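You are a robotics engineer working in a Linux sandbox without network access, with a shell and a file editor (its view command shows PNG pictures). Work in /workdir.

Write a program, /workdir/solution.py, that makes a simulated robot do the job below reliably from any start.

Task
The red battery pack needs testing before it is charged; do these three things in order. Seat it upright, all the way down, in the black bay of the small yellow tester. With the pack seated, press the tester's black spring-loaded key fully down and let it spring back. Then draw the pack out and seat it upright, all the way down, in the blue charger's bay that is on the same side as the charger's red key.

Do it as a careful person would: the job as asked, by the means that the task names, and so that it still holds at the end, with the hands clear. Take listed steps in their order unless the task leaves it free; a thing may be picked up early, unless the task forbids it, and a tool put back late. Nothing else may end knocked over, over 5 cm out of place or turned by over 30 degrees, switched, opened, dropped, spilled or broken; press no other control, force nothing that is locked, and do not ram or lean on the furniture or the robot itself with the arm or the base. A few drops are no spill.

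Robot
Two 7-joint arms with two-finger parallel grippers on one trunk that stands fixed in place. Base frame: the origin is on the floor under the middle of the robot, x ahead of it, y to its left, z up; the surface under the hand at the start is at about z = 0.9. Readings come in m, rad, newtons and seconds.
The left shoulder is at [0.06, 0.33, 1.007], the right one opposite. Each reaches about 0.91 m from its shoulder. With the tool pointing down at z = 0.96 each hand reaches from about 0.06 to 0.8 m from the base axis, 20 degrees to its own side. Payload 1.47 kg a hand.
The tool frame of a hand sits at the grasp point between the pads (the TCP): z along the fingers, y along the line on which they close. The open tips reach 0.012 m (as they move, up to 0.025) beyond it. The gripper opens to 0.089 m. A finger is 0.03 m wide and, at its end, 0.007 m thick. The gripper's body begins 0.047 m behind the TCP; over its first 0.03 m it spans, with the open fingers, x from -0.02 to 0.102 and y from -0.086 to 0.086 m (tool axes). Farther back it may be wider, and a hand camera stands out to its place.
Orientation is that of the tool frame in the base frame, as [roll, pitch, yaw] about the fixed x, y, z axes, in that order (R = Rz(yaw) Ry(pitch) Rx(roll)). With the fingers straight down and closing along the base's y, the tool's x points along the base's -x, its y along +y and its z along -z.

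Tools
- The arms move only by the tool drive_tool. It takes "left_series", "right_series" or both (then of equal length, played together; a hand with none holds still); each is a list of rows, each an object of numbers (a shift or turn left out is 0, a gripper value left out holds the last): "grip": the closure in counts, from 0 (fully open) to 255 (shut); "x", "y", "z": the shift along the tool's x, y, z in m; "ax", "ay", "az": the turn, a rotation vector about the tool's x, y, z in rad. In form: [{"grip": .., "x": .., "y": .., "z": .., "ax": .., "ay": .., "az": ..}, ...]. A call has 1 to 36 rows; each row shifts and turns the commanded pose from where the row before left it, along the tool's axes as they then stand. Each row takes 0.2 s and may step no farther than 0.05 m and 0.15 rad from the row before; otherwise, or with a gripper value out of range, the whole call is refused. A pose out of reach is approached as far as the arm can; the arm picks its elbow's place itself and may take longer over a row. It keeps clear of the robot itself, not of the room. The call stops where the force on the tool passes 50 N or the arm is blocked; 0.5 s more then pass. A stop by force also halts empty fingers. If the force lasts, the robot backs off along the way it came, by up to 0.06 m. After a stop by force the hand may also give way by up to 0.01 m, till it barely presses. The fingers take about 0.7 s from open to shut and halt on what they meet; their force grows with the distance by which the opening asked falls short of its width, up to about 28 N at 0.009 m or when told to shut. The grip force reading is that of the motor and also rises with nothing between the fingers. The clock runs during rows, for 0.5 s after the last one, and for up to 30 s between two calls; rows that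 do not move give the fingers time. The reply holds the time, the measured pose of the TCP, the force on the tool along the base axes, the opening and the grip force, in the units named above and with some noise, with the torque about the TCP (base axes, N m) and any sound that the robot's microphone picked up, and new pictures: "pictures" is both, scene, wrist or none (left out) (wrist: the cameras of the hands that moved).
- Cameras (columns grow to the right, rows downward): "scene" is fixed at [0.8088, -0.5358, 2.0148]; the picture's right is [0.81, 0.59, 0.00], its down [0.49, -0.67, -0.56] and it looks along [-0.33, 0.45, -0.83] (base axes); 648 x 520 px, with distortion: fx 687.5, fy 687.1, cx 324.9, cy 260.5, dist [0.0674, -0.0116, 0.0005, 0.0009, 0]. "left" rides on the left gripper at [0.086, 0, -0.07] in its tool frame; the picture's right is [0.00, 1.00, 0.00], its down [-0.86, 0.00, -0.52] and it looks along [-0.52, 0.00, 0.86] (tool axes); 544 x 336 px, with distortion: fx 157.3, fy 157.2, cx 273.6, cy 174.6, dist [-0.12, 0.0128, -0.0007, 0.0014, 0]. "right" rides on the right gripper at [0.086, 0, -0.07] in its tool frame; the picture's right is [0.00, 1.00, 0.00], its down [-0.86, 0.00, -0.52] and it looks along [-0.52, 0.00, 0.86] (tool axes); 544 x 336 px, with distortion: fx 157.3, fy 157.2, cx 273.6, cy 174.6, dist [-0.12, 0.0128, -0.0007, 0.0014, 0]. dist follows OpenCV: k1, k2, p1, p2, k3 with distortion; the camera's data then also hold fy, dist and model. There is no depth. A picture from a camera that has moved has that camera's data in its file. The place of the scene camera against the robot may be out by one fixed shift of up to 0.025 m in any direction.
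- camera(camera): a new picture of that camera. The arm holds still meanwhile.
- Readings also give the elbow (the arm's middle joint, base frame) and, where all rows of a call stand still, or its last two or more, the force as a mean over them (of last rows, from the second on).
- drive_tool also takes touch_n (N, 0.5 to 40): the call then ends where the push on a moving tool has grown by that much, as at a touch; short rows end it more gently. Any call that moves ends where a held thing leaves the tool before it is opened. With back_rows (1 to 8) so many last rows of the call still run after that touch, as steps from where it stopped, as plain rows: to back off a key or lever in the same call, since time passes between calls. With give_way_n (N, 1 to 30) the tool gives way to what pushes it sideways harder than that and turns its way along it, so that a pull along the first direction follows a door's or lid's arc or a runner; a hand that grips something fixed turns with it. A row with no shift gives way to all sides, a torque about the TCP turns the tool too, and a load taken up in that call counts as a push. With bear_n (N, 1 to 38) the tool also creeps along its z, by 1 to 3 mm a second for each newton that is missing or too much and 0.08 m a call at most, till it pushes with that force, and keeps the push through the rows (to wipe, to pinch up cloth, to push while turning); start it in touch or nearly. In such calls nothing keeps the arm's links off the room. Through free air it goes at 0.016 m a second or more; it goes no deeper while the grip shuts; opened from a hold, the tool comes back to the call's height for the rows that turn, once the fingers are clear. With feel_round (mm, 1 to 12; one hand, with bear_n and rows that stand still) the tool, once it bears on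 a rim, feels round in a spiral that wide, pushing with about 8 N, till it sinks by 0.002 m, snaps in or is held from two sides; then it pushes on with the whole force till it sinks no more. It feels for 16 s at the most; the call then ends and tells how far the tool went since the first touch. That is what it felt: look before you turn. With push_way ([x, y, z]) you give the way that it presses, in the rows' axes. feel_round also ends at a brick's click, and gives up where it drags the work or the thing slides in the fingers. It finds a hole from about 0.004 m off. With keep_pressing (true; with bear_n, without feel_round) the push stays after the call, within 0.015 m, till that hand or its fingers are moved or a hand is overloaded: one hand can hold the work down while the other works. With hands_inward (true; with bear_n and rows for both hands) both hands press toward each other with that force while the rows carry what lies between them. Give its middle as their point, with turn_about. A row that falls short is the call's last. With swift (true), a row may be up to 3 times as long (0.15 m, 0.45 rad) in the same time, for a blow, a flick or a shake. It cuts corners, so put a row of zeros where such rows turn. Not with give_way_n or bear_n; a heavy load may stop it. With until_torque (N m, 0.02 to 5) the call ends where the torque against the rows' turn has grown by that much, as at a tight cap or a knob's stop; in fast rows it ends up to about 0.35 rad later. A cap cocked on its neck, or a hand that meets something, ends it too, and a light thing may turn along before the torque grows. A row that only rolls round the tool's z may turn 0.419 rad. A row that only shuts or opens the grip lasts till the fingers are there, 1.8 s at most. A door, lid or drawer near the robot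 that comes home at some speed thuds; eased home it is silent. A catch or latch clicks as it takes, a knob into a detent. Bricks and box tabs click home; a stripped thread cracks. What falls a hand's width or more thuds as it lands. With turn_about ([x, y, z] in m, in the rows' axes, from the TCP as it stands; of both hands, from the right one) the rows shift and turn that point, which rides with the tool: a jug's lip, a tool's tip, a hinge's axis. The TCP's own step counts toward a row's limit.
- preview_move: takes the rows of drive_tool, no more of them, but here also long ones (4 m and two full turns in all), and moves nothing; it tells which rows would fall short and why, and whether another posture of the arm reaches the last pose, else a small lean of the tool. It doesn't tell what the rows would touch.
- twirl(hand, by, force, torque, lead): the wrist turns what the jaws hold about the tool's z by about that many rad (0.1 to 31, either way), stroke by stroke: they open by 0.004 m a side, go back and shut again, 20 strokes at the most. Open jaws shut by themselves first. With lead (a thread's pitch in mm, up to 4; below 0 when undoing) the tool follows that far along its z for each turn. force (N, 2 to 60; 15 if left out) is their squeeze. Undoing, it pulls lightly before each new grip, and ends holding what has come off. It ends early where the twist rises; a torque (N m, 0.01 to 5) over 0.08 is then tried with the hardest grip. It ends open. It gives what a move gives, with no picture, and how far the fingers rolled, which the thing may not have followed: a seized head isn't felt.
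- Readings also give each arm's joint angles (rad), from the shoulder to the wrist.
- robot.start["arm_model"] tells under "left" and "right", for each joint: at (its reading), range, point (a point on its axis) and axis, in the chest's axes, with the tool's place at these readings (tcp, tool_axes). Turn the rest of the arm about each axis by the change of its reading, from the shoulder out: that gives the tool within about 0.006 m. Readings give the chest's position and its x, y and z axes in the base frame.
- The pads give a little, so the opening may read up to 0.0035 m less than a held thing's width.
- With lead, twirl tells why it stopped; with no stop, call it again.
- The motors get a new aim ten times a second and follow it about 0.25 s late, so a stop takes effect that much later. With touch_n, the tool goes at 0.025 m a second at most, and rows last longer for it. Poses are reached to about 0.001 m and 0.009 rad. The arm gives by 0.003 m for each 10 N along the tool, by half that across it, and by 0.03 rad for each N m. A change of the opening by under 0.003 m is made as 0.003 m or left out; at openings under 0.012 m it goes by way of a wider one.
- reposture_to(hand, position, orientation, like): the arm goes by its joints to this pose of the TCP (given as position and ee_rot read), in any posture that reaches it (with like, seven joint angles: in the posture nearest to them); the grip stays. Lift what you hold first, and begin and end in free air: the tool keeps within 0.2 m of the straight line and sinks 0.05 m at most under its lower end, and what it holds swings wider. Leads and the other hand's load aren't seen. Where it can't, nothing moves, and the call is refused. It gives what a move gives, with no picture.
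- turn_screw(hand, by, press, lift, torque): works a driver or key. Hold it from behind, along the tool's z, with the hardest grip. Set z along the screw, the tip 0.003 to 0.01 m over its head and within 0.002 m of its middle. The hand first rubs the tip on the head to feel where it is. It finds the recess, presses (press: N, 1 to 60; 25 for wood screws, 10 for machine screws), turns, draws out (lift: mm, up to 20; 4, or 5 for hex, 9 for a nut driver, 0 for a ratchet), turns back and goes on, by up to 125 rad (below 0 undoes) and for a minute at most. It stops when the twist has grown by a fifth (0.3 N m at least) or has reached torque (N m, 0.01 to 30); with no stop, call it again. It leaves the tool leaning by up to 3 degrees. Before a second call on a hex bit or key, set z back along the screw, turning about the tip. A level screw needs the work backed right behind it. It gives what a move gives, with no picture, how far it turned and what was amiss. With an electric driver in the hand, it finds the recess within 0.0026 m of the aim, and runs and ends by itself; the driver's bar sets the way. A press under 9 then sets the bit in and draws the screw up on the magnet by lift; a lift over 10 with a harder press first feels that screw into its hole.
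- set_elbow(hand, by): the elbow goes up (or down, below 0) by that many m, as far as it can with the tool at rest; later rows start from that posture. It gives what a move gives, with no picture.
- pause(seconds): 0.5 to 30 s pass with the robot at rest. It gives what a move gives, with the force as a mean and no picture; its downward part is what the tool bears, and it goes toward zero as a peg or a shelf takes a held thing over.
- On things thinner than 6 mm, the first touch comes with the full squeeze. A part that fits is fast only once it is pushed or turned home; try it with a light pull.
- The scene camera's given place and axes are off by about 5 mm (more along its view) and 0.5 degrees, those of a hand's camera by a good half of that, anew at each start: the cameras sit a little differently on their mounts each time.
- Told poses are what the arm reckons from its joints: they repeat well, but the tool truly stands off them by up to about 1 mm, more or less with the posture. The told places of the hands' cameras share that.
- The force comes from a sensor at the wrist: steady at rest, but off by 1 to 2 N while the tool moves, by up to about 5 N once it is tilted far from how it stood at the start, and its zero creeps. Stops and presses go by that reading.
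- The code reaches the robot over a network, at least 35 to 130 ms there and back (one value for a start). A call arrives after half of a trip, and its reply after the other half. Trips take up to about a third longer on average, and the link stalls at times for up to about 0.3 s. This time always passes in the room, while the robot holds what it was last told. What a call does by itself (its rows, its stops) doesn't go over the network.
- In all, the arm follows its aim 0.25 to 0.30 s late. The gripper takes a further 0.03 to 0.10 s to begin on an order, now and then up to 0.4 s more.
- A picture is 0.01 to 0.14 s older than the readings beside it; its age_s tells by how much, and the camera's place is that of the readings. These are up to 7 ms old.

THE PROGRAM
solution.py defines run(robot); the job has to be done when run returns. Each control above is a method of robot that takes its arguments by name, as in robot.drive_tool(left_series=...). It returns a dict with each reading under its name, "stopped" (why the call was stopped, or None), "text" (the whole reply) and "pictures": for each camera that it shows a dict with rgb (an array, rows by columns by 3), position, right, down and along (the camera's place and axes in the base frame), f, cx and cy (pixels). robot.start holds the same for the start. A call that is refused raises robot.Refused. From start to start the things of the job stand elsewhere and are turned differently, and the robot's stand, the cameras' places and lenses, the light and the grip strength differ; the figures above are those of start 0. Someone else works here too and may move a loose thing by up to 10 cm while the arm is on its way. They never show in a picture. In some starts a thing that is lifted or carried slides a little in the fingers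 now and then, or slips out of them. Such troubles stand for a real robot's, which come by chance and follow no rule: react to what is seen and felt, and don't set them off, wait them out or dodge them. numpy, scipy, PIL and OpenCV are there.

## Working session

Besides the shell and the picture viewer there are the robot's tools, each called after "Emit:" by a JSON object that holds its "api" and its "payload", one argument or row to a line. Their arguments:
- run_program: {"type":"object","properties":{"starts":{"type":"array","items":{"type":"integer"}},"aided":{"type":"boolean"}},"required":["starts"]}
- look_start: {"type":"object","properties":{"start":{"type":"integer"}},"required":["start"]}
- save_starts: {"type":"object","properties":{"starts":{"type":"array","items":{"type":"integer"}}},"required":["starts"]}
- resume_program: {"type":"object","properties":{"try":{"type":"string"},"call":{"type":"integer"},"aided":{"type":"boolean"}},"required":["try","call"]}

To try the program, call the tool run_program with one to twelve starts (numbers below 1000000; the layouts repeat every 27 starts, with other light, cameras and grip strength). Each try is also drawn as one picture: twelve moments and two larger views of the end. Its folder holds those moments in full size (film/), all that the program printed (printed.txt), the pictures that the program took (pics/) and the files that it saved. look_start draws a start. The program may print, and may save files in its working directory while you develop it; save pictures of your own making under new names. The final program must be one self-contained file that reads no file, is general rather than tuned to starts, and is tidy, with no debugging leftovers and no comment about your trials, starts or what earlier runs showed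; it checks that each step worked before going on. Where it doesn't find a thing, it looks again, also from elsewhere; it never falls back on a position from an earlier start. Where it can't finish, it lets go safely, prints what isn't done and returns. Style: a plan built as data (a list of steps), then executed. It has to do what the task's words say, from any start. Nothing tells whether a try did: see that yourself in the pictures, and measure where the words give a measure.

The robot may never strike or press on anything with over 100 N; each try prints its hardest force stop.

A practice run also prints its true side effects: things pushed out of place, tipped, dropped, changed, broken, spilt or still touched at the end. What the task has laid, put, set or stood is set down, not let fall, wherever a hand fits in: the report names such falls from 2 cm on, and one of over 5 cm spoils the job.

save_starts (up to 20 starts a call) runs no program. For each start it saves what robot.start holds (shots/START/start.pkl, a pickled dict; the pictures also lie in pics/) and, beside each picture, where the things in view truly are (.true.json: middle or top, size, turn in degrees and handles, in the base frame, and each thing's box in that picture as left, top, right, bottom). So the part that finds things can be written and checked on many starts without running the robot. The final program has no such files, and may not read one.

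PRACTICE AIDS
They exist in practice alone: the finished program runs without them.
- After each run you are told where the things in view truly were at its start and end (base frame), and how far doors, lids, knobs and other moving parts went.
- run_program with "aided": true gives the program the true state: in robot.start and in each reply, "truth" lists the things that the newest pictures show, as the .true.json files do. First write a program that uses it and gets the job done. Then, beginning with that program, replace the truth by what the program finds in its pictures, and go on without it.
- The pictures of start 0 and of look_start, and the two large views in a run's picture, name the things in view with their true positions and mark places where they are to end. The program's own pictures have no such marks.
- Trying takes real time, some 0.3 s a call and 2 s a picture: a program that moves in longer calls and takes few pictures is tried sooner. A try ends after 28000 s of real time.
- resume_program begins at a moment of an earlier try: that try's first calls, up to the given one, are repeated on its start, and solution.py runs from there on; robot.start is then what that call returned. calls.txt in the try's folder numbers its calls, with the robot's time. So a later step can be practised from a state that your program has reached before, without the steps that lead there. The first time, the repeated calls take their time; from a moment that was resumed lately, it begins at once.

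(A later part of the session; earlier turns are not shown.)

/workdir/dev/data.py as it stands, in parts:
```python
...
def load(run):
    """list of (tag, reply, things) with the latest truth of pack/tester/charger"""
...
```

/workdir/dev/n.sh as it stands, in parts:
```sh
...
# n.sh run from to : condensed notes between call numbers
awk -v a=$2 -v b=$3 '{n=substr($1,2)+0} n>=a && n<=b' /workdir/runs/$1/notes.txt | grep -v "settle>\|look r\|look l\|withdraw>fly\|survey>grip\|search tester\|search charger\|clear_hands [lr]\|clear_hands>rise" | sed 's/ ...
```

Emit:
{"api": "run_program", "payload": {
  "starts": [21,24,25,26,100,101,102,103]
}}

```text
start 21: the simulator could not run this start; take another

start 24: the program ran to its end; ended at 225 s after 147 calls; force stops 0; side effects: none; picture: runs/014_start24/film.png
truly, at the start (base frame, m): battery pack middle [0.433, -0.214, 0.932], turned 17.0 degrees; tester bay top [0.629, 0.112, 0.937], turned -90.0 degrees; test key middle [0.597, 0.078, 0.935], slid to -0.0 (shut 0.0, open 0.002); charger right bay top [0.778, 0.079, 0.947], turned -90.0 degrees; battery pack middle [0.45, -0.12, 0.932], turned -90.0 degrees; knurled shaft cap middle [0.545, -0.085, 0.942], turned -90.0 degrees; insulating tape middle [0.525, 0.1, 0.909], turned -90.0 degrees; brushless motor middle [0.545, -0.085, 0.922], turned -90.0 degrees; knurled shaft cap middle [0.565, -0.025, 0.942], turned -90.0 degrees; brushless motor middle [0.565, -0.025, 0.922], turned -90.0 degrees; soldering iron cord middle [0.596, 0.261, 0.906]; battery tester middle [0.615, 0.1, 0.929], turned -90.0 degrees; nail brush middle [0.525, 0.47, 0.917], turned -86.0 degrees
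truly, at the end (base frame, m): battery pack middle [0.779, 0.079, 0.979], turned -90.0 degrees; tester bay top [0.629, 0.112, 0.937], turned -90.0 degrees; test key middle [0.597, 0.078, 0.935], slid to -0.0 (shut 0.0, open 0.002); charger right bay top [0.778, 0.079, 0.947], turned -90.0 degrees; insulating tape middle [0.525, 0.1, 0.909], turned -90.0 degrees; battery tester middle [0.615, 0.1, 0.929], turned -90.0 degrees; knurled shaft cap middle [0.565, -0.025, 0.942], turned -90.0 degrees; soldering iron cord middle [0.596, 0.261, 0.906]; brushless motor middle [0.565, -0.025, 0.922], turned -90.0 degrees; knurled shaft cap middle [0.545, -0.085, 0.942], turned -90.0 degrees; brushless motor middle [0.545, -0.085, 0.922], turned -90.0 degrees; battery pack middle [0.45, -0.12, 0.932], turned -90.0 degrees; nut middle [0.655, -0.035, 0.907], turned -90.0 degrees; battery charger middle [0.77, 0.105, 0.934], turned -90.0 degrees; nut middle [0.667, -0.065, 0.907], turned -73.0 degrees; foam wrist rest middle [0.544, -0.446, 0.913]
truly, parts that move: test key slides from 0 (shut) to 2 (open) mm: -0 at the start, -0 to 2 on the way, -0 at the end; red jumper wire fourth length turns from 0 (shut) to 100 (open) degrees: 0 at the start, 0 to 0 on the way, 0 at the end; third motor phase lead third length turns from 0 (shut) to 100 (open) degrees: -0 at the start, -0 to -0 on the way, -0 at the end; red jumper wire third length turns from 0 (shut) to 100 (open) degrees: -0.1 at the start, -0.1 to -0.1 on the way, -0.1 at the end; black jumper wire fourth length turns from 0 (shut) to 100 (open) degrees: 0 at the start, 0 to 0 on the way, 0 at the end; front sensor cable third length turns from 0 (shut) to 100 (open) degrees: -0 at the start, -0 to -0 on the way,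 -0 at the end; first motor phase lead third length turns from 0 (shut) to 100 (open) degrees: -0 at the start, -0 to -0 on the way, -0 at the end; second motor phase lead third length turns from 0 (shut) to 100 (open) degrees: -0 at the start, -0 to -0 on the way, -0 at the end
Setback (seat the pack in the tester): stopped in row 6 (right hand): the held thing left the tool; the commanded pose is now the measured one
Done: the pack is tested and seated in the charger.

start 25: the program ran to its end; ended at 134 s after 97 calls; force stops 0; side effects: none; picture: runs/014_start25/film.png
truly, at the start (base frame, m): battery pack middle [0.352, 0.098, 0.932], turned -78.0 degrees; tester bay top [0.629, 0.062, 0.937], turned -90.0 degrees; test key middle [0.597, 0.028, 0.935], slid to -0.0 (shut 0.0, open 0.002); charger right bay top [0.778, 0.029, 0.947], turned -90.0 degrees; battery pack middle [0.45, -0.17, 0.932], turned -90.0 degrees; knurled shaft cap middle [0.545, -0.135, 0.942], turned -90.0 degrees; insulating tape middle [0.525, 0.05, 0.909], turned -90.0 degrees; knurled shaft cap middle [0.565, -0.075, 0.942], turned -90.0 degrees; soldering iron cord middle [0.596, 0.211, 0.906]; brushless motor middle [0.545, -0.135, 0.922], turned -90.0 degrees; nail brush middle [0.525, 0.42, 0.917], turned -86.0 degrees; brushless motor middle [0.565, -0.075, 0.922], turned -90.0 degrees; battery tester middle [0.615, 0.05, 0.929], turned -90.0 degrees
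truly, at the end (base frame, m): battery pack middle [0.778, 0.03, 0.979], turned -90.0 degrees; tester bay top [0.629, 0.062, 0.937], turned -90.0 degrees; test key middle [0.597, 0.028, 0.935], slid to -0.0 (shut 0.0, open 0.002); charger right bay top [0.778, 0.029, 0.947], turned -90.0 degrees; insulating tape middle [0.525, 0.05, 0.909], turned -90.0 degrees; soldering iron cord middle [0.596, 0.211, 0.906]; battery tester middle [0.615, 0.05, 0.929], turned -90.0 degrees; knurled shaft cap middle [0.565, -0.075, 0.942], turned -90.0 degrees; soldering station power key middle [0.738, 0.16, 0.941], slid to -0.0 (shut 0.0, open 0.002); brushless motor middle [0.565, -0.075, 0.922], turned -90.0 degrees; temperature dial middle [0.729, 0.202, 0.929], turned to 90.0 degrees (shut 0.0, open 270.0); nail brush middle [0.525, 0.42, 0.917], turned -86.0 degrees; circuit board middle [0.62, 0.365, 0.905], turned -96.0 degrees; soldering iron middle [0.756, 0.285, 0.936], turned -90.0 degrees; charger power key middle [0.728, 0.021, 0.921], slid to -0.0 (shut 0.0, open 0.002); knurled shaft cap middle [0.545, -0.135, 0.942], turned -90.0 degrees
truly, parts that move: test key slides from 0 (shut) to 2 (open) mm: -0 at the start, -0 to 2 on the way, -0 at the end; soldering station power key slides from 0 (shut) to 2 (open) mm: -0 at the start, -0 to -0 on the way, -0 at the end; temperature dial turns from 0 (shut) to 270 (open) degrees: 90 at the start, 90 to 90 on the way, 90 at the end; charger power key slides from 0 (shut) to 2 (open) mm: -0 at the start, -0 to -0 on the way, -0 at the end
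Done: the pack is tested and seated in the charger.

start 26: the program ran to its end; ended at 140 s after 92 calls; force stops 0; side effects: none; picture: runs/014_start26/film.png
truly, at the start (base frame, m): battery pack middle [0.32, -0.088, 0.932], turned 106.0 degrees; tester bay top [0.629, 0.112, 0.937], turned -90.0 degrees; test key middle [0.597, 0.078, 0.935], slid to -0.0 (shut 0.0, open 0.002); charger right bay top [0.778, 0.079, 0.947], turned -90.0 degrees; battery pack middle [0.45, -0.12, 0.932], turned -90.0 degrees; knurled shaft cap middle [0.545, -0.085, 0.942], turned -90.0 degrees; knurled shaft cap middle [0.565, -0.025, 0.942], turned -90.0 degrees; brushless motor middle [0.545, -0.085, 0.922], turned -90.0 degrees; insulating tape middle [0.525, 0.1, 0.909], turned -90.0 degrees; brushless motor middle [0.565, -0.025, 0.922], turned -90.0 degrees; soldering iron cord middle [0.596, 0.261, 0.906]; battery tester middle [0.615, 0.1, 0.929], turned -90.0 degrees; nut middle [0.655, -0.095, 0.907], turned -56.0 degrees; nail brush middle [0.525, 0.47, 0.917], turned -86.0 degrees; nut middle [0.655, -0.035, 0.907], turned -90.0 degrees; nut middle [0.667, -0.125, 0.907], turned -39.0 degrees
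truly, at the end (base frame, m): battery pack middle [0.778, 0.079, 0.979], turned -90.0 degrees; tester bay top [0.629, 0.112, 0.937], turned -90.0 degrees; test key middle [0.597, 0.078, 0.935], slid to -0.0 (shut 0.0, open 0.002); charger right bay top [0.778, 0.079, 0.947], turned -90.0 degrees; insulating tape middle [0.525, 0.1, 0.909], turned -90.0 degrees; battery tester middle [0.615, 0.1, 0.929], turned -90.0 degrees; knurled shaft cap middle [0.565, -0.025, 0.942], turned -90.0 degrees; soldering iron cord middle [0.596, 0.261, 0.906]; brushless motor middle [0.565, -0.025, 0.922], turned -90.0 degrees; knurled shaft cap middle [0.545, -0.085, 0.942], turned -90.0 degrees; brushless motor middle [0.545, -0.085, 0.922], turned -90.0 degrees; temperature dial middle [0.729, 0.252, 0.929], turned to 90.0 degrees (shut 0.0, open 270.0); battery pack middle [0.45, -0.12, 0.932], turned -90.0 degrees; nut middle [0.655, -0.035, 0.907], turned -90.0 degrees; battery charger middle [0.77, 0.105, 0.934], turned -90.0 degrees; nut middle [0.667, -0.065, 0.907], turned -73.0 degrees
truly, parts that move: test key slides from 0 (shut) to 2 (open) mm: -0 at the start, -0 to 2 on the way, -0 at the end; temperature dial turns from 0 (shut) to 270 (open) degrees: 90 at the start, 90 to 90 on the way, 90 at the end; soldering station power key slides from 0 (shut) to 2 (open) mm: -0 at the start, -0 to -0 on the way, -0 at the end; charger power key slides from 0 (shut) to 2 (open) mm: -0 at the start, -0 to -0 on the way, -0 at the end
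Done: the pack is tested and seated in the charger.

start 100: the program ran to its end; ended at 152 s after 96 calls; force stops 0; side effects: none; picture: runs/014_start100/film.png
truly, at the start (base frame, m): battery pack middle [0.384, -0.218, 0.932], turned 19.0 degrees; tester bay top [0.629, 0.112, 0.937], turned -90.0 degrees; test key middle [0.597, 0.078, 0.935], slid to -0.0 (shut 0.0, open 0.002); charger right bay top [0.778, 0.079, 0.947], turned -90.0 degrees; battery pack middle [0.45, -0.12, 0.932], turned -90.0 degrees; knurled shaft cap middle [0.545, -0.085, 0.942], turned -90.0 degrees; brushless motor middle [0.545, -0.085, 0.922], turned -90.0 degrees; knurled shaft cap middle [0.565, -0.025, 0.942], turned -90.0 degrees; insulating tape middle [0.525, 0.1, 0.909], turned -90.0 degrees; brushless motor middle [0.565, -0.025, 0.922], turned -90.0 degrees; battery tester middle [0.615, 0.1, 0.929], turned -90.0 degrees; soldering iron cord middle [0.596, 0.261, 0.906]; nut middle [0.655, -0.095, 0.907], turned -56.0 degrees; nut middle [0.667, -0.125, 0.907], turned -39.0 degrees; nut middle [0.655, -0.035, 0.907], turned -90.0 degrees; nut middle [0.667, -0.065, 0.907], turned -73.0 degrees
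truly, at the end (base frame, m): battery pack middle [0.778, 0.079, 0.979], turned -90.0 degrees; tester bay top [0.629, 0.112, 0.937], turned -90.0 degrees; test key middle [0.597, 0.078, 0.935], slid to -0.0 (shut 0.0, open 0.002); charger right bay top [0.778, 0.079, 0.947], turned -90.0 degrees; insulating tape middle [0.525, 0.1, 0.909], turned -90.0 degrees; battery tester middle [0.615, 0.1, 0.929], turned -90.0 degrees; knurled shaft cap middle [0.565, -0.025, 0.942], turned -90.0 degrees; soldering iron cord middle [0.596, 0.261, 0.906]; brushless motor middle [0.565, -0.025, 0.922], turned -90.0 degrees; knurled shaft cap middle [0.545, -0.085, 0.942], turned -90.0 degrees; brushless motor middle [0.545, -0.085, 0.922], turned -90.0 degrees; temperature dial middle [0.729, 0.252, 0.929], turned to 90.0 degrees (shut 0.0, open 270.0); battery pack middle [0.45, -0.12, 0.932], turned -90.0 degrees; nut middle [0.655, -0.035, 0.907], turned -90.0 degrees; battery charger middle [0.77, 0.105, 0.934], turned -90.0 degrees; nut middle [0.667, -0.065, 0.907], turned -73.0 degrees
truly, parts that move: test key slides from 0 (shut) to 2 (open) mm: -0 at the start, -0 to 2 on the way, -0 at the end; temperature dial turns from 0 (shut) to 270 (open) degrees: 90 at the start, 90 to 90 on the way, 90 at the end; third motor phase lead third length turns from 0 (shut) to 100 (open) degrees: -0 at the start, -0 to -0 on the way, -0 at the end; front sensor cable third length turns from 0 (shut) to 100 (open) degrees: -0 at the start, -0 to -0 on the way, -0 at the end; red jumper wire fourth length turns from 0 (shut) to 100 (open) degrees: 0 at the start, 0 to 0 on the way, 0 at the end; charger power key slides from 0 (shut) to 2 (open) mm: -0 at the start, -0 to -0 on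 the way, -0 at the end; soldering station power key slides from 0 (shut) to 2 (open) mm: -0 at the start, -0 to -0 on the way, -0 at the end; battery lead third length turns from 0 (shut) to 100 (open) degrees: -0 at the start, -0 to -0 on the way, -0 at the end
Done: the pack is tested and seated in the charger.

start 101: the program ran to its end; ended at 152 s after 99 calls; force stops 0; side effects: none; picture: runs/014_start101/film.png
truly, at the start (base frame, m): battery pack middle [0.371, -0.184, 0.932], turned 7.0 degrees; tester bay top [0.579, 0.112, 0.937], turned -90.0 degrees; test key middle [0.547, 0.078, 0.935], slid to -0.0 (shut 0.0, open 0.002); charger right bay top [0.728, 0.079, 0.947], turned -90.0 degrees; insulating tape middle [0.475, 0.1, 0.909], turned -90.0 degrees; battery pack middle [0.4, -0.12, 0.932], turned -90.0 degrees; knurled shaft cap middle [0.515, -0.025, 0.942], turned -90.0 degrees; knurled shaft cap middle [0.495, -0.085, 0.942], turned -90.0 degrees; battery tester middle [0.565, 0.1, 0.929], turned -90.0 degrees; brushless motor middle [0.515, -0.025, 0.922], turned -90.0 degrees; brushless motor middle [0.495, -0.085, 0.922], turned -90.0 degrees; soldering iron cord middle [0.546, 0.261, 0.906]; nut middle [0.605, -0.035, 0.907], turned -90.0 degrees; temperature dial middle [0.679, 0.252, 0.929], turned to 90.0 degrees (shut 0.0, open 270.0); nut middle [0.617, -0.065, 0.907], turned -73.0 degrees
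truly, at the end (base frame, m): battery pack middle [0.729, 0.079, 0.979], turned -89.0 degrees; tester bay top [0.579, 0.112, 0.937], turned -90.0 degrees; test key middle [0.547, 0.078, 0.935], slid to -0.0 (shut 0.0, open 0.002); charger right bay top [0.728, 0.079, 0.947], turned -90.0 degrees; insulating tape middle [0.475, 0.1, 0.909], turned -90.0 degrees; battery tester middle [0.565, 0.1, 0.929], turned -90.0 degrees; soldering iron cord middle [0.546, 0.261, 0.906]; knurled shaft cap middle [0.515, -0.025, 0.942], turned -90.0 degrees; brushless motor middle [0.515, -0.025, 0.922], turned -90.0 degrees; temperature dial middle [0.679, 0.252, 0.929], turned to 90.0 degrees (shut 0.0, open 270.0); knurled shaft cap middle [0.495, -0.085, 0.942], turned -90.0 degrees; nut middle [0.605, -0.035, 0.907], turned -90.0 degrees; brushless motor middle [0.495, -0.085, 0.922], turned -90.0 degrees; battery charger middle [0.72, 0.105, 0.934], turned -90.0 degrees; foam wrist rest middle [0.494, -0.446, 0.913]; soldering station middle [0.75, 0.23, 0.943], turned -90.0 degrees
truly, parts that move: test key slides from 0 (shut) to 2 (open) mm: -0 at the start, -0 to 2 on the way, -0 at the end; temperature dial turns from 0 (shut) to 270 (open) degrees: 90 at the start, 90 to 90 on the way, 90 at the end; third motor phase lead third length turns from 0 (shut) to 100 (open) degrees: -0 at the start, -0 to -0 on the way, -0 at the end; first motor phase lead third length turns from 0 (shut) to 100 (open) degrees: -0 at the start, -0 to -0 on the way, -0 at the end; red jumper wire fourth length turns from 0 (shut) to 100 (open) degrees: 0 at the start, 0 to 0 on the way, 0 at the end; red jumper wire third length turns from 0 (shut) to 100 (open) degrees: -0.1 at the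 start, -0.1 to -0.1 on the way, -0.1 at the end; black jumper wire fourth length turns from 0 (shut) to 100 (open) degrees: 0 at the start, 0 to 0 on the way, 0 at the end; charger power key slides from 0 (shut) to 2 (open) mm: -0 at the start, -0 to -0 on the way, -0 at the end
Done: the pack is tested and seated in the charger.

start 102: the simulator could not run this start; take another

start 103: the program ran to its end; ended at 381 s after 301 calls; force stops 2, the hardest at 60 N; side effects: none; picture: runs/014_start103/film.png
truly, at the start (base frame, m): battery pack middle [0.448, -0.143, 0.932], turned 112.0 degrees; tester bay top [0.679, 0.062, 0.937], turned -90.0 degrees; test key middle [0.647, 0.028, 0.935], slid to -0.0 (shut 0.0, open 0.002); charger right bay top [0.828, 0.029, 0.947], turned -90.0 degrees; battery pack middle [0.5, -0.17, 0.932], turned -90.0 degrees; knurled shaft cap middle [0.595, -0.135, 0.942], turned -90.0 degrees; brushless motor middle [0.595, -0.135, 0.922], turned -90.0 degrees; knurled shaft cap middle [0.615, -0.075, 0.942], turned -90.0 degrees; insulating tape middle [0.575, 0.05, 0.909], turned -90.0 degrees; brushless motor middle [0.615, -0.075, 0.922], turned -90.0 degrees; soldering iron cord middle [0.646, 0.211, 0.906]; battery tester middle [0.665, 0.05, 0.929], turned -90.0 degrees
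truly, at the end (base frame, m): battery pack middle [0.829, 0.03, 0.979], turned -91.0 degrees; tester bay top [0.679, 0.062, 0.937], turned -90.0 degrees; test key middle [0.647, 0.028, 0.935], slid to -0.0 (shut 0.0, open 0.002); charger right bay top [0.828, 0.029, 0.947], turned -90.0 degrees; insulating tape middle [0.575, 0.05, 0.909], turned -90.0 degrees; soldering iron cord middle [0.646, 0.211, 0.906]; battery tester middle [0.665, 0.05, 0.929], turned -90.0 degrees; knurled shaft cap middle [0.615, -0.075, 0.942], turned -90.0 degrees; brushless motor middle [0.615, -0.075, 0.922], turned -90.0 degrees; nail brush middle [0.575, 0.42, 0.917], turned -86.0 degrees; knurled shaft cap middle [0.595, -0.135, 0.942], turned -90.0 degrees; temperature dial middle [0.779, 0.202, 0.929], turned to 90.0 degrees (shut 0.0, open 270.0); circuit board middle [0.67, 0.365, 0.905], turned -96.0 degrees; brushless motor middle [0.595, -0.135, 0.922], turned -90.0 degrees; battery pack middle [0.5, -0.17, 0.932], turned -90.0 degrees; soldering iron middle [0.806, 0.285, 0.936], turned -90.0 degrees
truly, parts that move: test key slides from 0 (shut) to 2 (open) mm: -0 at the start, -0 to 2 on the way, -0 at the end; temperature dial turns from 0 (shut) to 270 (open) degrees: 90 at the start, 90 to 90 on the way, 90 at the end; charger power key slides from 0 (shut) to 2 (open) mm: -0 at the start, -0 to -0 on the way, -0 at the end; soldering station power key slides from 0 (shut) to 2 (open) mm: -0 at the start, -0 to -0 on the way, -0 at the end
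Setback (seat the pack in the tester): stopped in row 4 (right hand): the held thing left the tool; the commanded pose is now the measured one
Setback (press the tester's key): stopped in row 19 (right hand): the force on the tool passed its limit at 56 N (the readings are from after the stop) (hand on the other arm); the commanded pose is now the measured one
Setback (press the tester's key): the pack is not seated in the tester
Setback (press the tester's key): stopped in row 3 (left hand): the force on the tool passed its limit at 60 N (the readings are from after the stop) (hand on the other arm); the commanded pose is now the measured one
Setback (press the tester's key): the tester is no longer where it was
Setback (press the tester's key): the tester is no longer where it was
Done: the pack is tested and seated in the charger.
```

```bash
cd /workdir && awk '{n=substr($1,2)+0} n>=95 && n<=260' runs/014_start103/notes.txt | grep -v "settle>\|look r\|look l" | sed 's/seat>//; s/fetch>//; s/ hand would fall short//; s/; another posture.*//; s/the force on the tool changed.*/touch/; s/stopped in row/row/;  s/  */ /g' | cut -c1-190
```

```text
[95 151.8] press_key>use>withdraw>fly r [ 678.5 61.5 1090.9] F [0.3, 0.0, 0.4] w 0.0491 q7 0.574 
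[98 156.6] press_key>fly l [ 623.5 58.1 1073.9] F [-0.5, 0.1, -1.7] w 0.0888 q7 0.817 row 19 (right hand): the force on the tool passed its limit
[99 157.3] clear_hands l [ 624.1 59.7 1072.6] F [-1.2, -0.7, -0.8] w 0.0888 q7 0.756 
[100 158.2] clear_hands>rise>move l [ 624.1 59.8 1072.8] F [-1.1, -0.8, -0.7] w 0.0888 q7 0.757 
[102 159.2] clear_hands>withdraw>fly l [ 623.7 59.8 1101. ] F [-0.7, -0.6, -0.5] w 0.0888 q7 0.654 
[104 160.1] survey>look_round>withdraw>fly l [ 623.6 59.9 1101.4] F [-1.3, -0.2, -0.2] w 0.0888 q7 0.654 
[105 160.9] survey>look_round>grip l [ 623.6 59.9 1101.3] F [-1.2, -0.1, -0.1] w 0.0888 q7 0.654 
[107 161.8] survey>look_round>withdraw>fly r [ 696.8 27.5 1079.6] F [1.4, -0.9, -3.4] w 0.0491 q7 0.527 
[108 162.9] survey>look_round>grip r [ 695.4 27.7 1080.2] F [2.5, -0.9, -3.6] w 0.0888 q7 0.529 
[112 166.9] survey>look_round>withdraw>fly l [ 579.9 120.1 1147.5] F [-0.1, -0.3, -0.5] w 0.0888 q7 0.546 
[113 167.7] survey>look_round>grip l [ 580.3 119.8 1147.6] F [-0.2, -0.5, -0.5] w 0.0888 q7 0.546 
[115 168.6] survey>look_round>withdraw>fly r [ 694.4 26.6 1084.2] F [0.5, 0.1, 0.1] w 0.0888 q7 0.527 
[116 169.4] survey>look_round>grip r [ 694.4 26.6 1083.9] F [0.5, 0.1, 0.3] w 0.0888 q7 0.527 
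[118 171.6] search tester True [0.69 0.28 0.21] [665.2 50.8 899.9] 0.1 lean 0.0 
[118 171.6] search charger True [0.8 0.48 0.36] [820.5 55.8 899.1] -0.0 lean 0.0 
[118 171.6] search pack True [0.92 0.92 0.92] [679.6 62.7 969.3] -0.3 lean 0.0 
[120 178.7] press_key>use>withdraw>fly r [ 692.8 26. 1087.4] F [0.2, 0.0, 0.1] w 0.0888 q7 0.527 
[121 178.7] press_key>reaches>route left: row 1 (row 1: the arm would meet the other arm; short by 0.017 m and 0.035 rad
[122 178.7] press_key>reaches>route left: row 2, 3, 4, 5, 6, 7, 8, 9, 10, 11, 12, 16 (row 2: the arm would meet the other arm; short by 0.008 m and 0.314 rad
[124 179.9] press_key>use>withdraw>fly r [ 692. 26.1 1090.9] F [0.3, 0.0, 0.2] w 0.0888 q7 0.527 
[127 182.1] press_key>fly l [ 650.8 53.2 1086.7] F [0.0, 24.8, 19.8] w 0.0888 q7 0.649 
[128 183.1] track tester True [0.84] [665. 50.7 900. ] -0.0 lean 0.0 
[128 183.1] track pack False [0.4] [679. 62.6 969. ] -0.0 lean 0.0 
[129 184.0] clear_hands l [ 650.7 53.3 1086.8] F [-0.3, 25.1, 20.0] w 0.0888 q7 0.648 
[130 184.8] clear_hands>rise>move l [ 650.7 53.3 1086.8] F [-0.2, 25.1, 19.9] w 0.0888 q7 0.648 
[132 187.3] clear_hands>withdraw>fly l [ 475.4 131.7 1114.4] F [-0.3, -0.2, -0.7] w 0.0888 q7 0.595 
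[134 189.2] survey>look_round>withdraw>fly l [ 380.2 220. 1138.8] F [-0.2, -0.7, -0.7] w 0.0888 q7 0.489 
[135 190.0] survey>look_round>grip l [ 380.4 219.8 1139.2] F [-0.3, -0.8, -0.6] w 0.0888 q7 0.489 
[137 190.9] survey>look_round>withdraw>fly r [ 690.6 25.3 1093.9] F [0.3, 0.2, 0.0] w 0.0888 q7 0.525 
[138 191.7] survey>look_round>grip r [ 690.7 25.2 1094. ] F [0.5, 0.3, 0.2] w 0.0888 q7 0.525 
[142 195.7] survey>look_round>withdraw>fly l [ 480. 150.7 1120.9] F [-0.7, -0.5, -0.1] w 0.0888 q7 0.579 
[143 196.5] survey>look_round>grip l [ 480. 150.5 1120. ] F [-0.6, -0.1, -0.3] w 0.0888 q7 0.579 
[145 197.4] survey>look_round>withdraw>fly r [ 690.3 25. 1095.6] F [0.4, 0.1, 0.2] w 0.0888 q7 0.525 
[146 198.2] survey>look_round>grip r [ 690.3 24.9 1096. ] F [0.5, 0.1, 0.1] w 0.0888 q7 0.525 
[148 200.2] search tester True [0.71 0.22 0.17] [665.4 50.7 900. ] 0.2 lean 0.0 
[148 200.2] search charger True [0.8 0.51 0.34] [820.7 55.8 899.4] 0.0 lean 0.0 
[148 200.2] search pack True [0.93 0.92 0.92] [679.8 63. 969.5] -0.8 lean 0.0 
[150 207.1] press_key>use>withdraw>fly r [ 689.6 24.2 1098. ] F [0.5, -0.3, 0.0] w 0.0888 q7 0.527 
[151 207.1] press_key>reaches>route left: row 2 (row 2: the arm would meet the other arm; short by 0.004 m and 0.0 rad
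[152 207.1] press_key>reaches>route left: row 4, 5, 6, 7, 8, 9, 10, 11, 12 (row 4: the arm would meet the other arm; short by 0.013 m and 0.349 rad
[154 208.1] press_key>use>withdraw>fly r [ 688.7 23.6 1099.7] F [0.4, 0.2, 0.0] w 0.0888 q7 0.525 
[157 210.6] press_key>fly l [ 629.5 30.7 1069.1] F [-26.3, 13.0, 1.0] w 0.0888 q7 0.785 
[158 211.6] track tester True [0.97] [665.2 50.6 900. ] -0.1 lean 0.0 
[158 211.6] track pack True [0.9] [680. 62.3 967.8] -0.2 lean 0.1 
[159 213.1] press_key>grip l [ 629.3 30.3 1069. ] F [-27.2, 12.8, 1.1] w 0.0 q7 0.799 
[160 214.4] press_key>move l [ 626.7 29.9 1064.6] F [-1.0, 0.3, -1.8] w 0.0 q7 0.759 row 3 (left hand): the force on the tool passed its limit a
[161 215.2] clear_hands l [ 626.3 31.3 1063.4] F [-1.0, -0.5, -0.6] w 0.0 q7 0.688 
[162 216.0] clear_hands>rise>move l [ 626.1 31.2 1064.6] F [-1.1, -0.5, -0.8] w 0.0 q7 0.686 
[164 218.9] clear_hands>withdraw>fly l [ 479.9 149.8 1120.7] F [-0.2, -0.5, -0.3] w 0.0 q7 0.578 
[166 220.7] survey>look_round>withdraw>fly l [ 580.8 120.4 1149.7] F [0.2, -0.7, -0.7] w 0.0 q7 0.559 
[167 222.1] survey>look_round>grip l [ 580.7 120.3 1149.3] F [-0.1, -0.4, -0.6] w 0.0888 q7 0.559 
[169 223.0] survey>look_round>withdraw>fly r [ 689.3 -6.6 1082.4] F [0.3, 0.0, -0.1] w 0.0888 q7 0.511 
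[170 223.8] survey>look_round>grip r [ 689.3 -6.4 1082.5] F [0.3, 0.1, 0.0] w 0.0888 q7 0.511 
[174 228.6] survey>look_round>withdraw>fly l [ 379.6 220.7 1139.4] F [-0.3, -0.3, -0.5] w 0.0888 q7 0.463 
[175 229.4] survey>look_round>grip l [ 379.9 220.5 1139.6] F [-0.4, -0.4, -0.4] w 0.0888 q7 0.463 
[177 230.2] survey>look_round>withdraw>fly r [ 688. -6.3 1084.9] F [0.2, -0.2, 0.0] w 0.0888 q7 0.513 
[178 231.1] survey>look_round>grip r [ 688.1 -6.4 1084.7] F [0.2, 0.0, 0.2] w 0.0888 q7 0.513 
[180 233.1] search tester True [0.62 0.18 0.16] [665.2 50.7 900.2] -0.2 lean 0.0 
[180 233.1] search charger True [0.79 0.48 0.33] [820.6 55.9 899.4] 0.1 lean 0.0 
[180 233.1] search pack True [0.93 0.92 0.92] [680.2 62.8 969.3] -179.7 lean 0.0 
[182 240.5] press_key>use>withdraw>fly r [ 687.6 -7.6 1087.9] F [0.2, 0.2, 0.0] w 0.0888 q7 0.515 
[185 243.8] press_key>fly l [ 651.7 39.7 1071.3] F [-5.6, 13.5, 4.4] w 0.0888 q7 0.374 
[186 244.8] track tester False [0.] [665.2 50.7 900.2] -0.2 lean 0.0 
[187 245.7] clear_hands l [ 652. 39.4 1071.1] F [-4.7, 13.0, 4.1] w 0.0888 q7 0.38 
[188 246.5] clear_hands>rise>move l [ 652. 39.4 1071.1] F [-4.8, 13.1, 4.2] w 0.0888 q7 0.38 
[190 249.1] clear_hands>withdraw>fly l [ 480.7 143.4 1123.5] F [0.0, -0.2, -0.5] w 0.0888 q7 0.553 
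[191 249.9] survey>look_round>grip l [ 480.9 143.1 1123.2] F [-0.4, 0.0, -0.1] w 0.0888 q7 0.553 
[193 250.8] survey>look_round>withdraw>fly r [ 686.2 -8.2 1090.9] F [0.1, -0.1, 0.1] w 0.0888 q7 0.515 
[194 251.6] survey>look_round>grip r [ 686.2 -8.2 1091. ] F [0.2, -0.1, 0.1] w 0.0888 q7 0.515 
[198 255.7] survey>look_round>withdraw>fly l [ 579.6 120.3 1149.8] F [-0.2, -0.2, -0.7] w 0.0888 q7 0.56 
[199 256.5] survey>look_round>grip l [ 579.3 120.6 1150.1] F [-0.3, -0.4, -0.5] w 0.0888 q7 0.56 
[201 257.4] survey>look_round>withdraw>fly r [ 685.7 -8.6 1093.1] F [0.2, -0.1, 0.2] w 0.0888 q7 0.515 
[202 258.2] survey>look_round>grip r [ 685.7 -8.6 1092.9] F [-0.1, -0.1, 0.2] w 0.0888 q7 0.515 
[204 260.2] search tester True [0.67 0.19 0.17] [665.3 50.6 900.1] -0.3 lean 0.0 
[204 260.2] search charger True [0.79 0.51 0.32] [820.6 55.8 899.4] 0.1 lean 0.1 
[204 260.2] search pack True [0.91 0.9 0.9 ] [680.1 62.7 969.1] -0.4 lean 0.0 
[206 267.2] press_key>use>withdraw>fly r [ 684.7 -9.2 1095.2] F [0.3, 0.0, 0.1] w 0.0888 q7 0.517 
[209 269.4] press_key>fly l [ 651.8 38.1 1074.6] F [-2.3, 13.0, 7.7] w 0.0888 q7 0.377 
[210 270.4] track tester False [0.] [665.3 50.6 900.1] -0.3 lean 0.0 
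[211 271.3] clear_hands l [ 651.6 38.2 1074.8] F [-2.2, 13.0, 7.6] w 0.0888 q7 0.377 
[212 272.1] clear_hands>rise>move l [ 651.6 38.2 1074.8] F [-2.2, 13.0, 7.6] w 0.0888 q7 0.377 
[214 274.7] clear_hands>withdraw>fly l [ 479.5 142.6 1122.5] F [-0.3, -0.8, 0.0] w 0.0888 q7 0.571 
[216 276.8] survey>look_round>withdraw>fly l [ 380.2 219.7 1139.2] F [-0.2, -0.6, -0.7] w 0.0888 q7 0.487 
[217 277.5] survey>look_round>grip l [ 380.6 219.3 1139.3] F [-0.3, -0.7, -0.9] w 0.0888 q7 0.487 
[219 278.6] survey>look_round>withdraw>fly r [ 683.5 -9.3 1097.9] F [0.1, -0.4, 0.3] w 0.0888 q7 0.518 
[220 279.4] survey>look_round>grip r [ 683.5 -9.2 1097.7] F [0.1, -0.4, 0.2] w 0.0888 q7 0.518 
[224 283.4] survey>look_round>withdraw>fly l [ 480.6 150.8 1120.6] F [-0.1, -0.4, -0.4] w 0.0888 q7 0.579 
[225 284.2] survey>look_round>grip l [ 480.2 151.1 1120.1] F [-0.1, -0.2, -0.5] w 0.0888 q7 0.579 
[227 287.4] survey>look_round>withdraw>fly r [ 480.1 -150.8 1119.7] F [0.2, -0.1, 0.2] w 0.0888 q7 0.651 
[228 288.2] survey>look_round>grip r [ 480.4 -150.6 1119.6] F [0.1, -0.1, 0.1] w 0.0888 q7 0.651 
[230 290.3] search tester True [0.67 0.2 0.15] [665.5 50.3 900.1] -0.2 lean 0.0 
[230 290.3] search charger True [0.74 0.5 0.29] [820.8 55.6 900. ] 0.0 lean 0.0 
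[230 290.3] search pack True [0.9 0.9 0.89] [680.3 62.5 969.4] 179.0 lean 0.0 
[232 299.6] press_key>use>withdraw>fly r [ 299.7 -419.3 1179.9] F [0.4, 0.1, -0.1] w 0.0888 q7 0.063 
[235 302.9] press_key>fly l [ 647.1 28.6 1065.2] F [-0.6, -0.7, -0.6] w 0.0888 q7 0.372 
[236 304.7] track tester True [0.9] [665.2 51. 900. ] -0.2 lean 0.0 
[236 304.7] track pack True [1.] [680.2 63.5 967.6] -0.1 lean 0.1 
[237 306.1] press_key>grip l [ 647.1 28.6 1065.2] F [-0.4, -0.5, -0.7] w 0.0 q7 0.372 
[238 306.9] press_key>move l [ 646.2 29.6 1065.2] F [-0.4, -0.7, -0.5] w 0.0 q7 0.37 
[239 311.3] press_key>feel>move l [646.6 30. 970.8] F [-0.4, -0.3, -0.5] w 0.0 q7 0.456 
[241 314.4] press_key>press>move l [645.7 28.9 963.8] F [-0.1, -0.5, 1.0] w 0.0 q7 0.452 click row 9 (left hand): touch
[242 315.6] press_key>press>move l [645.5 29.1 963.2] F [-1.1, 0.0, 3.5] w 0.0 q7 0.454 
[243 316.8] press_key>press>move l [645.5 29.1 963.1] F [-2.6, 1.0, 7.0] w 0.0 q7 0.457 
[244 318.0] press_key>press>move l [645.5 29.1 963. ] F [-4.0, 1.9, 10.4] w 0.0 q7 0.459 
[245 319.8] press_key>move l [646.2 28.9 974. ] F [-0.5, -0.3, -0.5] w 0.0 q7 0.44 
[246 321.5] press_key>rise>move l [ 645.7 28.9 1065.1] F [-0.1, -0.9, -1.4] w 0.0 q7 0.365 
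[247 322.5] track tester True [0.83] [665.3 50.6 900. ] -0.1 lean 0.0 
[247 322.5] track pack True [1.] [680.2 63. 967.7] -0.3 lean 0.1 
[249 322.5] take_for_seating>route left: row 2, 3 (row 2: the arm is stretched; short by 0.069 m and 0.105 rad; no clear posture reaches the last pose from here; it does with the tool
[250 322.5] take_for_seating>route left: row 4, 5, 6, 7, 8, 9, 10, 11, 12, 13, 14, 15, 16, 17 (row 4: the arm is stretched; short by 0.004 m and 0.105 rad; no clear posture reaches th
[252 322.5] take_for_seating>route left: row 2, 3 (row 2: the arm is stretched; short by 0.038 m and 0.052 rad
[253 322.5] take_for_seating>route left: row 4, 5, 6, 7, 8, 9, 10, 11, 12, 13, 14, 15, 16, 17 (row 4: the arm is stretched; short by 0.003 m and 0.087 rad
[257 326.4] take_for_seating>take>fly l [ 675.7 63. 1065.5] F [-0.4, -1.2, -0.6] w 0.0 q7 0.986 
[258 327.7] take_for_seating>take>grip l [ 676. 63.4 1064.9] F [-0.3, -0.9, -0.6] w 0.0489 q7 0.984 
[259 328.7] track pack True [0.92] [680.3 62.2 969. ] 0.1 lean 0.0 
[260 329.5] take_for_seating>take>move l [ 676.7 62.1 1064.3] F [-0.4, -0.7, -0.8] w 0.0489 q7 0.998 
```

View /workdir/runs/014_start103/film.png

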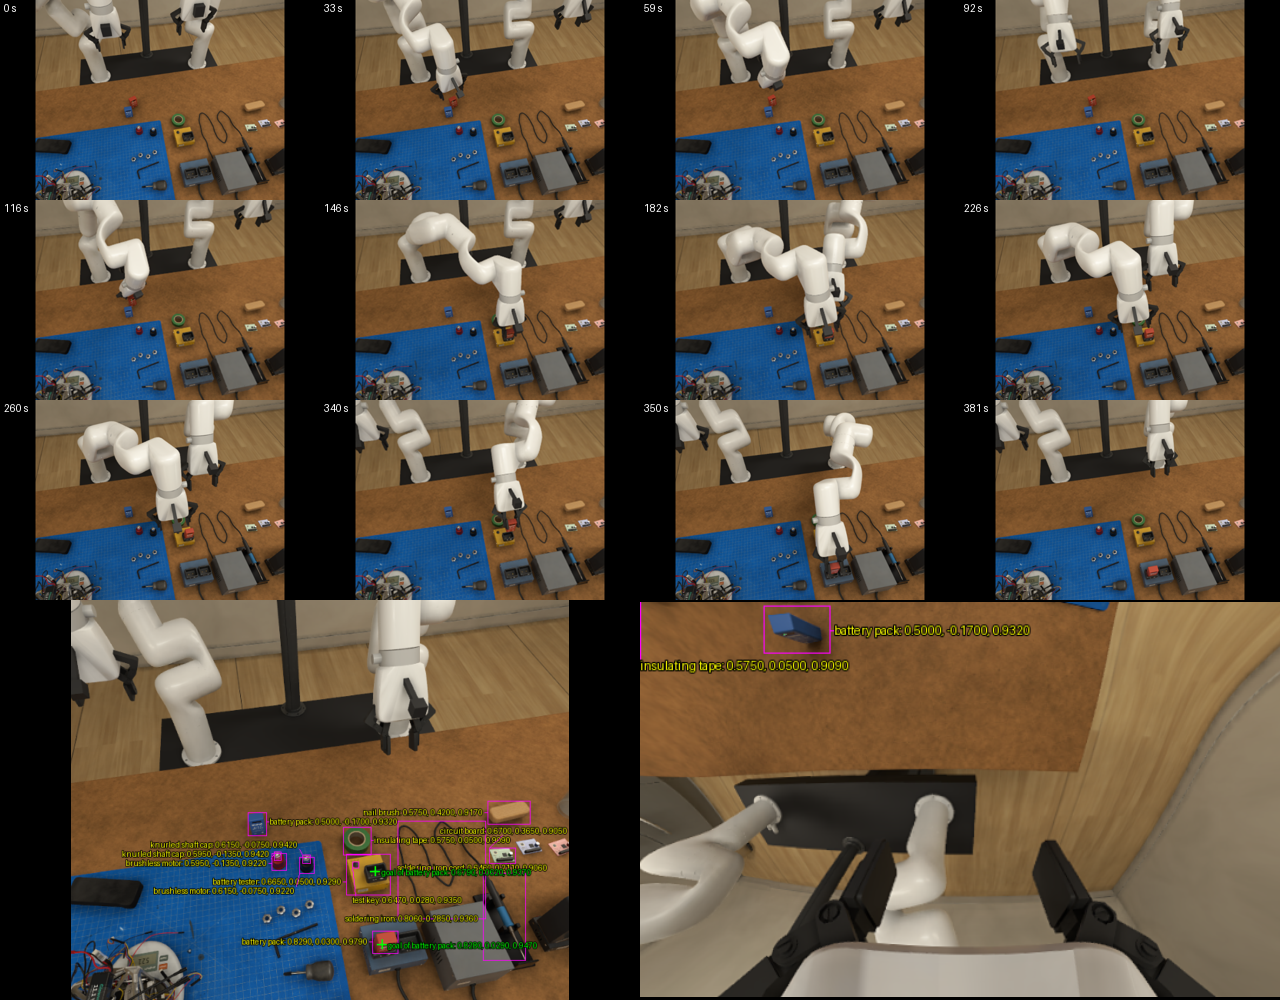

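```bash
cd /workdir && python3 - <<'P'
import pickle, numpy as np
log=pickle.load(open('runs/014_start103/log2.pkl','rb'))
for i in (91,92,93,94,95,96,97,105,106,225,226):
    n,kw,r,w=log[i]
    print(i+1,n,w,{k:(len(v) if isinstance(v,list) else v) for k,v in kw.items()}); print('   ',r['text'][:700].replace('\n',' | ')); print('    keys',[k for k in r if not k.startswith(('left','right'))], r.get('right_joint angles'))
print(log[0][2]['arm_model']['right']['range'])
import glob,re,collections
P
grep -l "" runs/*/calls.txt | head -3; sed -n 90,97p runs/014_start103/calls.txt | cut -c1-300
```

```text
92 preview_move press_key>reaches>route {'left_series': 5}
    left hand would fall short: row 4, 5 (row 4: the arm would meet the other arm; short by 0.089 m and 0.105 rad; another posture of the arm reaches the last pose)
    keys ['stopped', 'text', 'pictures'] None
93 preview_move press_key>reaches>route {'left_series': 18}
    left hand would fall short: row 11, 12, 13, 14, 15, 16, 17, 18 (row 11: joint 7 at its end (1 is at the shoulder); short by 0.03 m and 0.349 rad; another posture of the arm reaches the last pose)
    keys ['stopped', 'text', 'pictures'] None
94 preview_move press_key>use>withdraw>fly>route {'right_series': 5}
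    every row is in reach
    keys ['stopped', 'text', 'every row is in reach', 'pictures'] None
95 drive_tool press_key>use>withdraw>fly {'right_series': 22}
    time: 151.8 | left_position: [0.3005, 0.4205, 1.1805] | left_ee_rot: [-3.14, 0.002, -0.005] | left_contact_force: [0.2, -0.1, -0.2] | left_wrist_torque: [0.0, 0.01, 0.01] | left_gripper_width: 0.0888 | left_grasp_force: 0.0 | left_joint angles: [0.209, -0.698, -0.298, 1.976, -0.199, 1.84, -0.08] | left_elbow: [-0.0832, 0.3759, 1.2641] | right_position: [0.6785, 0.0615, 1.0909] | right_ee_rot: [-3.14, -0.395, 0.001] | right_contact_force: [0.3, 0.0, 0.4] | right_wrist_torque: [0.0, 0.06, 0.0] | right_gripper_width: 0.0491 | right_grasp_force: 0.0 | right_joint angles: [0.7, 0.922, -0.258, 0.435, -0.003, 1.464, 0.574] | right_elbow: [0.2709, -0.1699, 1.144] | right hand out of reach, approached as far as the arm can: row 1 (ro
    keys ['stopped', 'text', 'time', 'chest position', 'chest axes', 'pictures'] [0.7, 0.922, -0.258, 0.435, -0.003, 1.464, 0.574]
96 preview_move press_key>reaches>route {'left_series': 5}
    every row is in reach
    keys ['stopped', 'text', 'every row is in reach', 'pictures'] None
97 preview_move press_key>fly>route {'left_series': 5}
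    every row is in reach
    keys ['stopped', 'text', 'every row is in reach', 'pictures'] None
98 drive_tool press_key>fly {'left_series': 19}
    time: 156.6 | left_position: [0.6235, 0.0581, 1.0739] | left_ee_rot: [3.0, -0.89, -0.122] | left_contact_force: [-0.5, 0.1, -1.7] | left_wrist_torque: [0.01, -0.12, 0.05] | left_gripper_width: 0.0888 | left_grasp_force: 0.1 | left_joint angles: [0.321, 0.028, 0.091, 2.103, -0.644, 0.143, 0.817] | left_elbow: [0.1159, 0.306, 1.2981] | right_position: [0.695, 0.0275, 1.0725] | right_ee_rot: [-3.051, -0.284, -0.032] | right_contact_force: [0.7, -1.0, -1.3] | right_wrist_torque: [0.09, 0.03, 0.02] | right_gripper_width: 0.0491 | right_grasp_force: 0.1 | right_joint angles: [0.581, 0.937, -0.187, 0.426, 0.091, 1.492, 0.517] | right_elbow: [0.288, -0.192, 1.1389] | left joints allow a turn about the tool's z of: [3.84, -2.269] | che
    keys ['stopped', 'text', 'time', 'chest position', 'chest axes', 'stops so far', 'stopped in row 19 (right hand)', 'pictures'] [0.581, 0.937, -0.187, 0.426, 0.091, 1.492, 0.517]
106 preview_move survey>look_round>withdraw>fly>route {'right_series': 2}
    every row is in reach
    keys ['stopped', 'text', 'every row is in reach', 'pictures'] None
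107 drive_tool survey>look_round>withdraw>fly {'right_series': 12}
    time: 161.8 | left_position: [0.6234, 0.0594, 1.1048] | left_ee_rot: [3.035, -0.869, -0.144] | left_contact_force: [-2.0, 0.2, 2.7] | left_wrist_torque: [-0.09, -0.34, 0.08] | left_gripper_width: 0.0888 | left_grasp_force: 0.0 | left_joint angles: [0.328, -0.005, 0.112, 2.047, -0.48, 0.262, 0.658] | left_elbow: [0.1058, 0.308, 1.3] | right_position: [0.6968, 0.0275, 1.0796] | right_ee_rot: [-3.072, -0.319, -0.033] | right_contact_force: [1.4, -0.9, -3.4] | right_wrist_torque: [0.03, -0.02, 0.03] | right_gripper_width: 0.0491 | right_grasp_force: 0.0 | right_joint angles: [0.586, 0.977, -0.204, 0.339, 0.07, 1.522, 0.527] | right_elbow: [0.2919, -0.1891, 1.1279] | right hand out of reach, approached as far as the arm can: row 
    keys ['stopped', 'text', 'time', 'chest position', 'chest axes', 'stops so far', 'pictures'] [0.586, 0.977, -0.204, 0.339, 0.07, 1.522, 0.527]
226 preview_move survey>look_round>withdraw>fly>route {'right_series': 2}
    every row is in reach
    keys ['stopped', 'text', 'every row is in reach', 'pictures'] None
227 drive_tool survey>look_round>withdraw>fly {'right_series': 10}
    time: 287.4 | left_position: [0.4798, 0.151, 1.12] | left_ee_rot: [-3.14, -0.524, -0.004] | left_contact_force: [0.1, -0.2, -0.6] | left_wrist_torque: [0.02, -0.03, 0.02] | left_gripper_width: 0.0888 | left_grasp_force: 0.1 | left_joint angles: [0.365, -0.429, 0.113, 2.201, -0.237, 0.911, 0.579] | left_elbow: [-0.012, 0.351, 1.295] | right_position: [0.4801, -0.1508, 1.1197] | right_ee_rot: [-3.14, -0.527, 0.0] | right_contact_force: [0.2, -0.1, 0.2] | right_wrist_torque: [0.01, 0.03, 0.0] | right_gripper_width: 0.0888 | right_grasp_force: 0.1 | right_joint angles: [0.546, -0.428, -0.035, 2.201, -0.33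, 0.925, 0.651] | right_elbow: [-0.002, -0.3701, 1.295] | right joints allow a turn about the tool's z of: [3.491, -4.014] | che
    keys ['stopped', 'text', 'time', 'chest position', 'chest axes', 'stops so far', 'pictures'] [0.546, -0.428, -0.035, 2.201, -0.33, 0.925, 0.651]
[[-3.05433, 3.05433], [-2.02458, 2.05949], [-3.05433, 3.05433], [-0.05236, 3.15905], [-3.05433, 3.05433], [-1.65806, 3.10669], [-3.05433, 3.05433]]
runs/003_start5/calls.txt
runs/004_start5/calls.txt
runs/005_start5/calls.txt
90 150.8 s drive_tool
91 150.9 s preview_move
92 151.0 s preview_move
93 151.0 s preview_move
94 151.8 s drive_tool
95 151.9 s preview_move
96 152.0 s preview_move
97 156.6 s drive_tool
```

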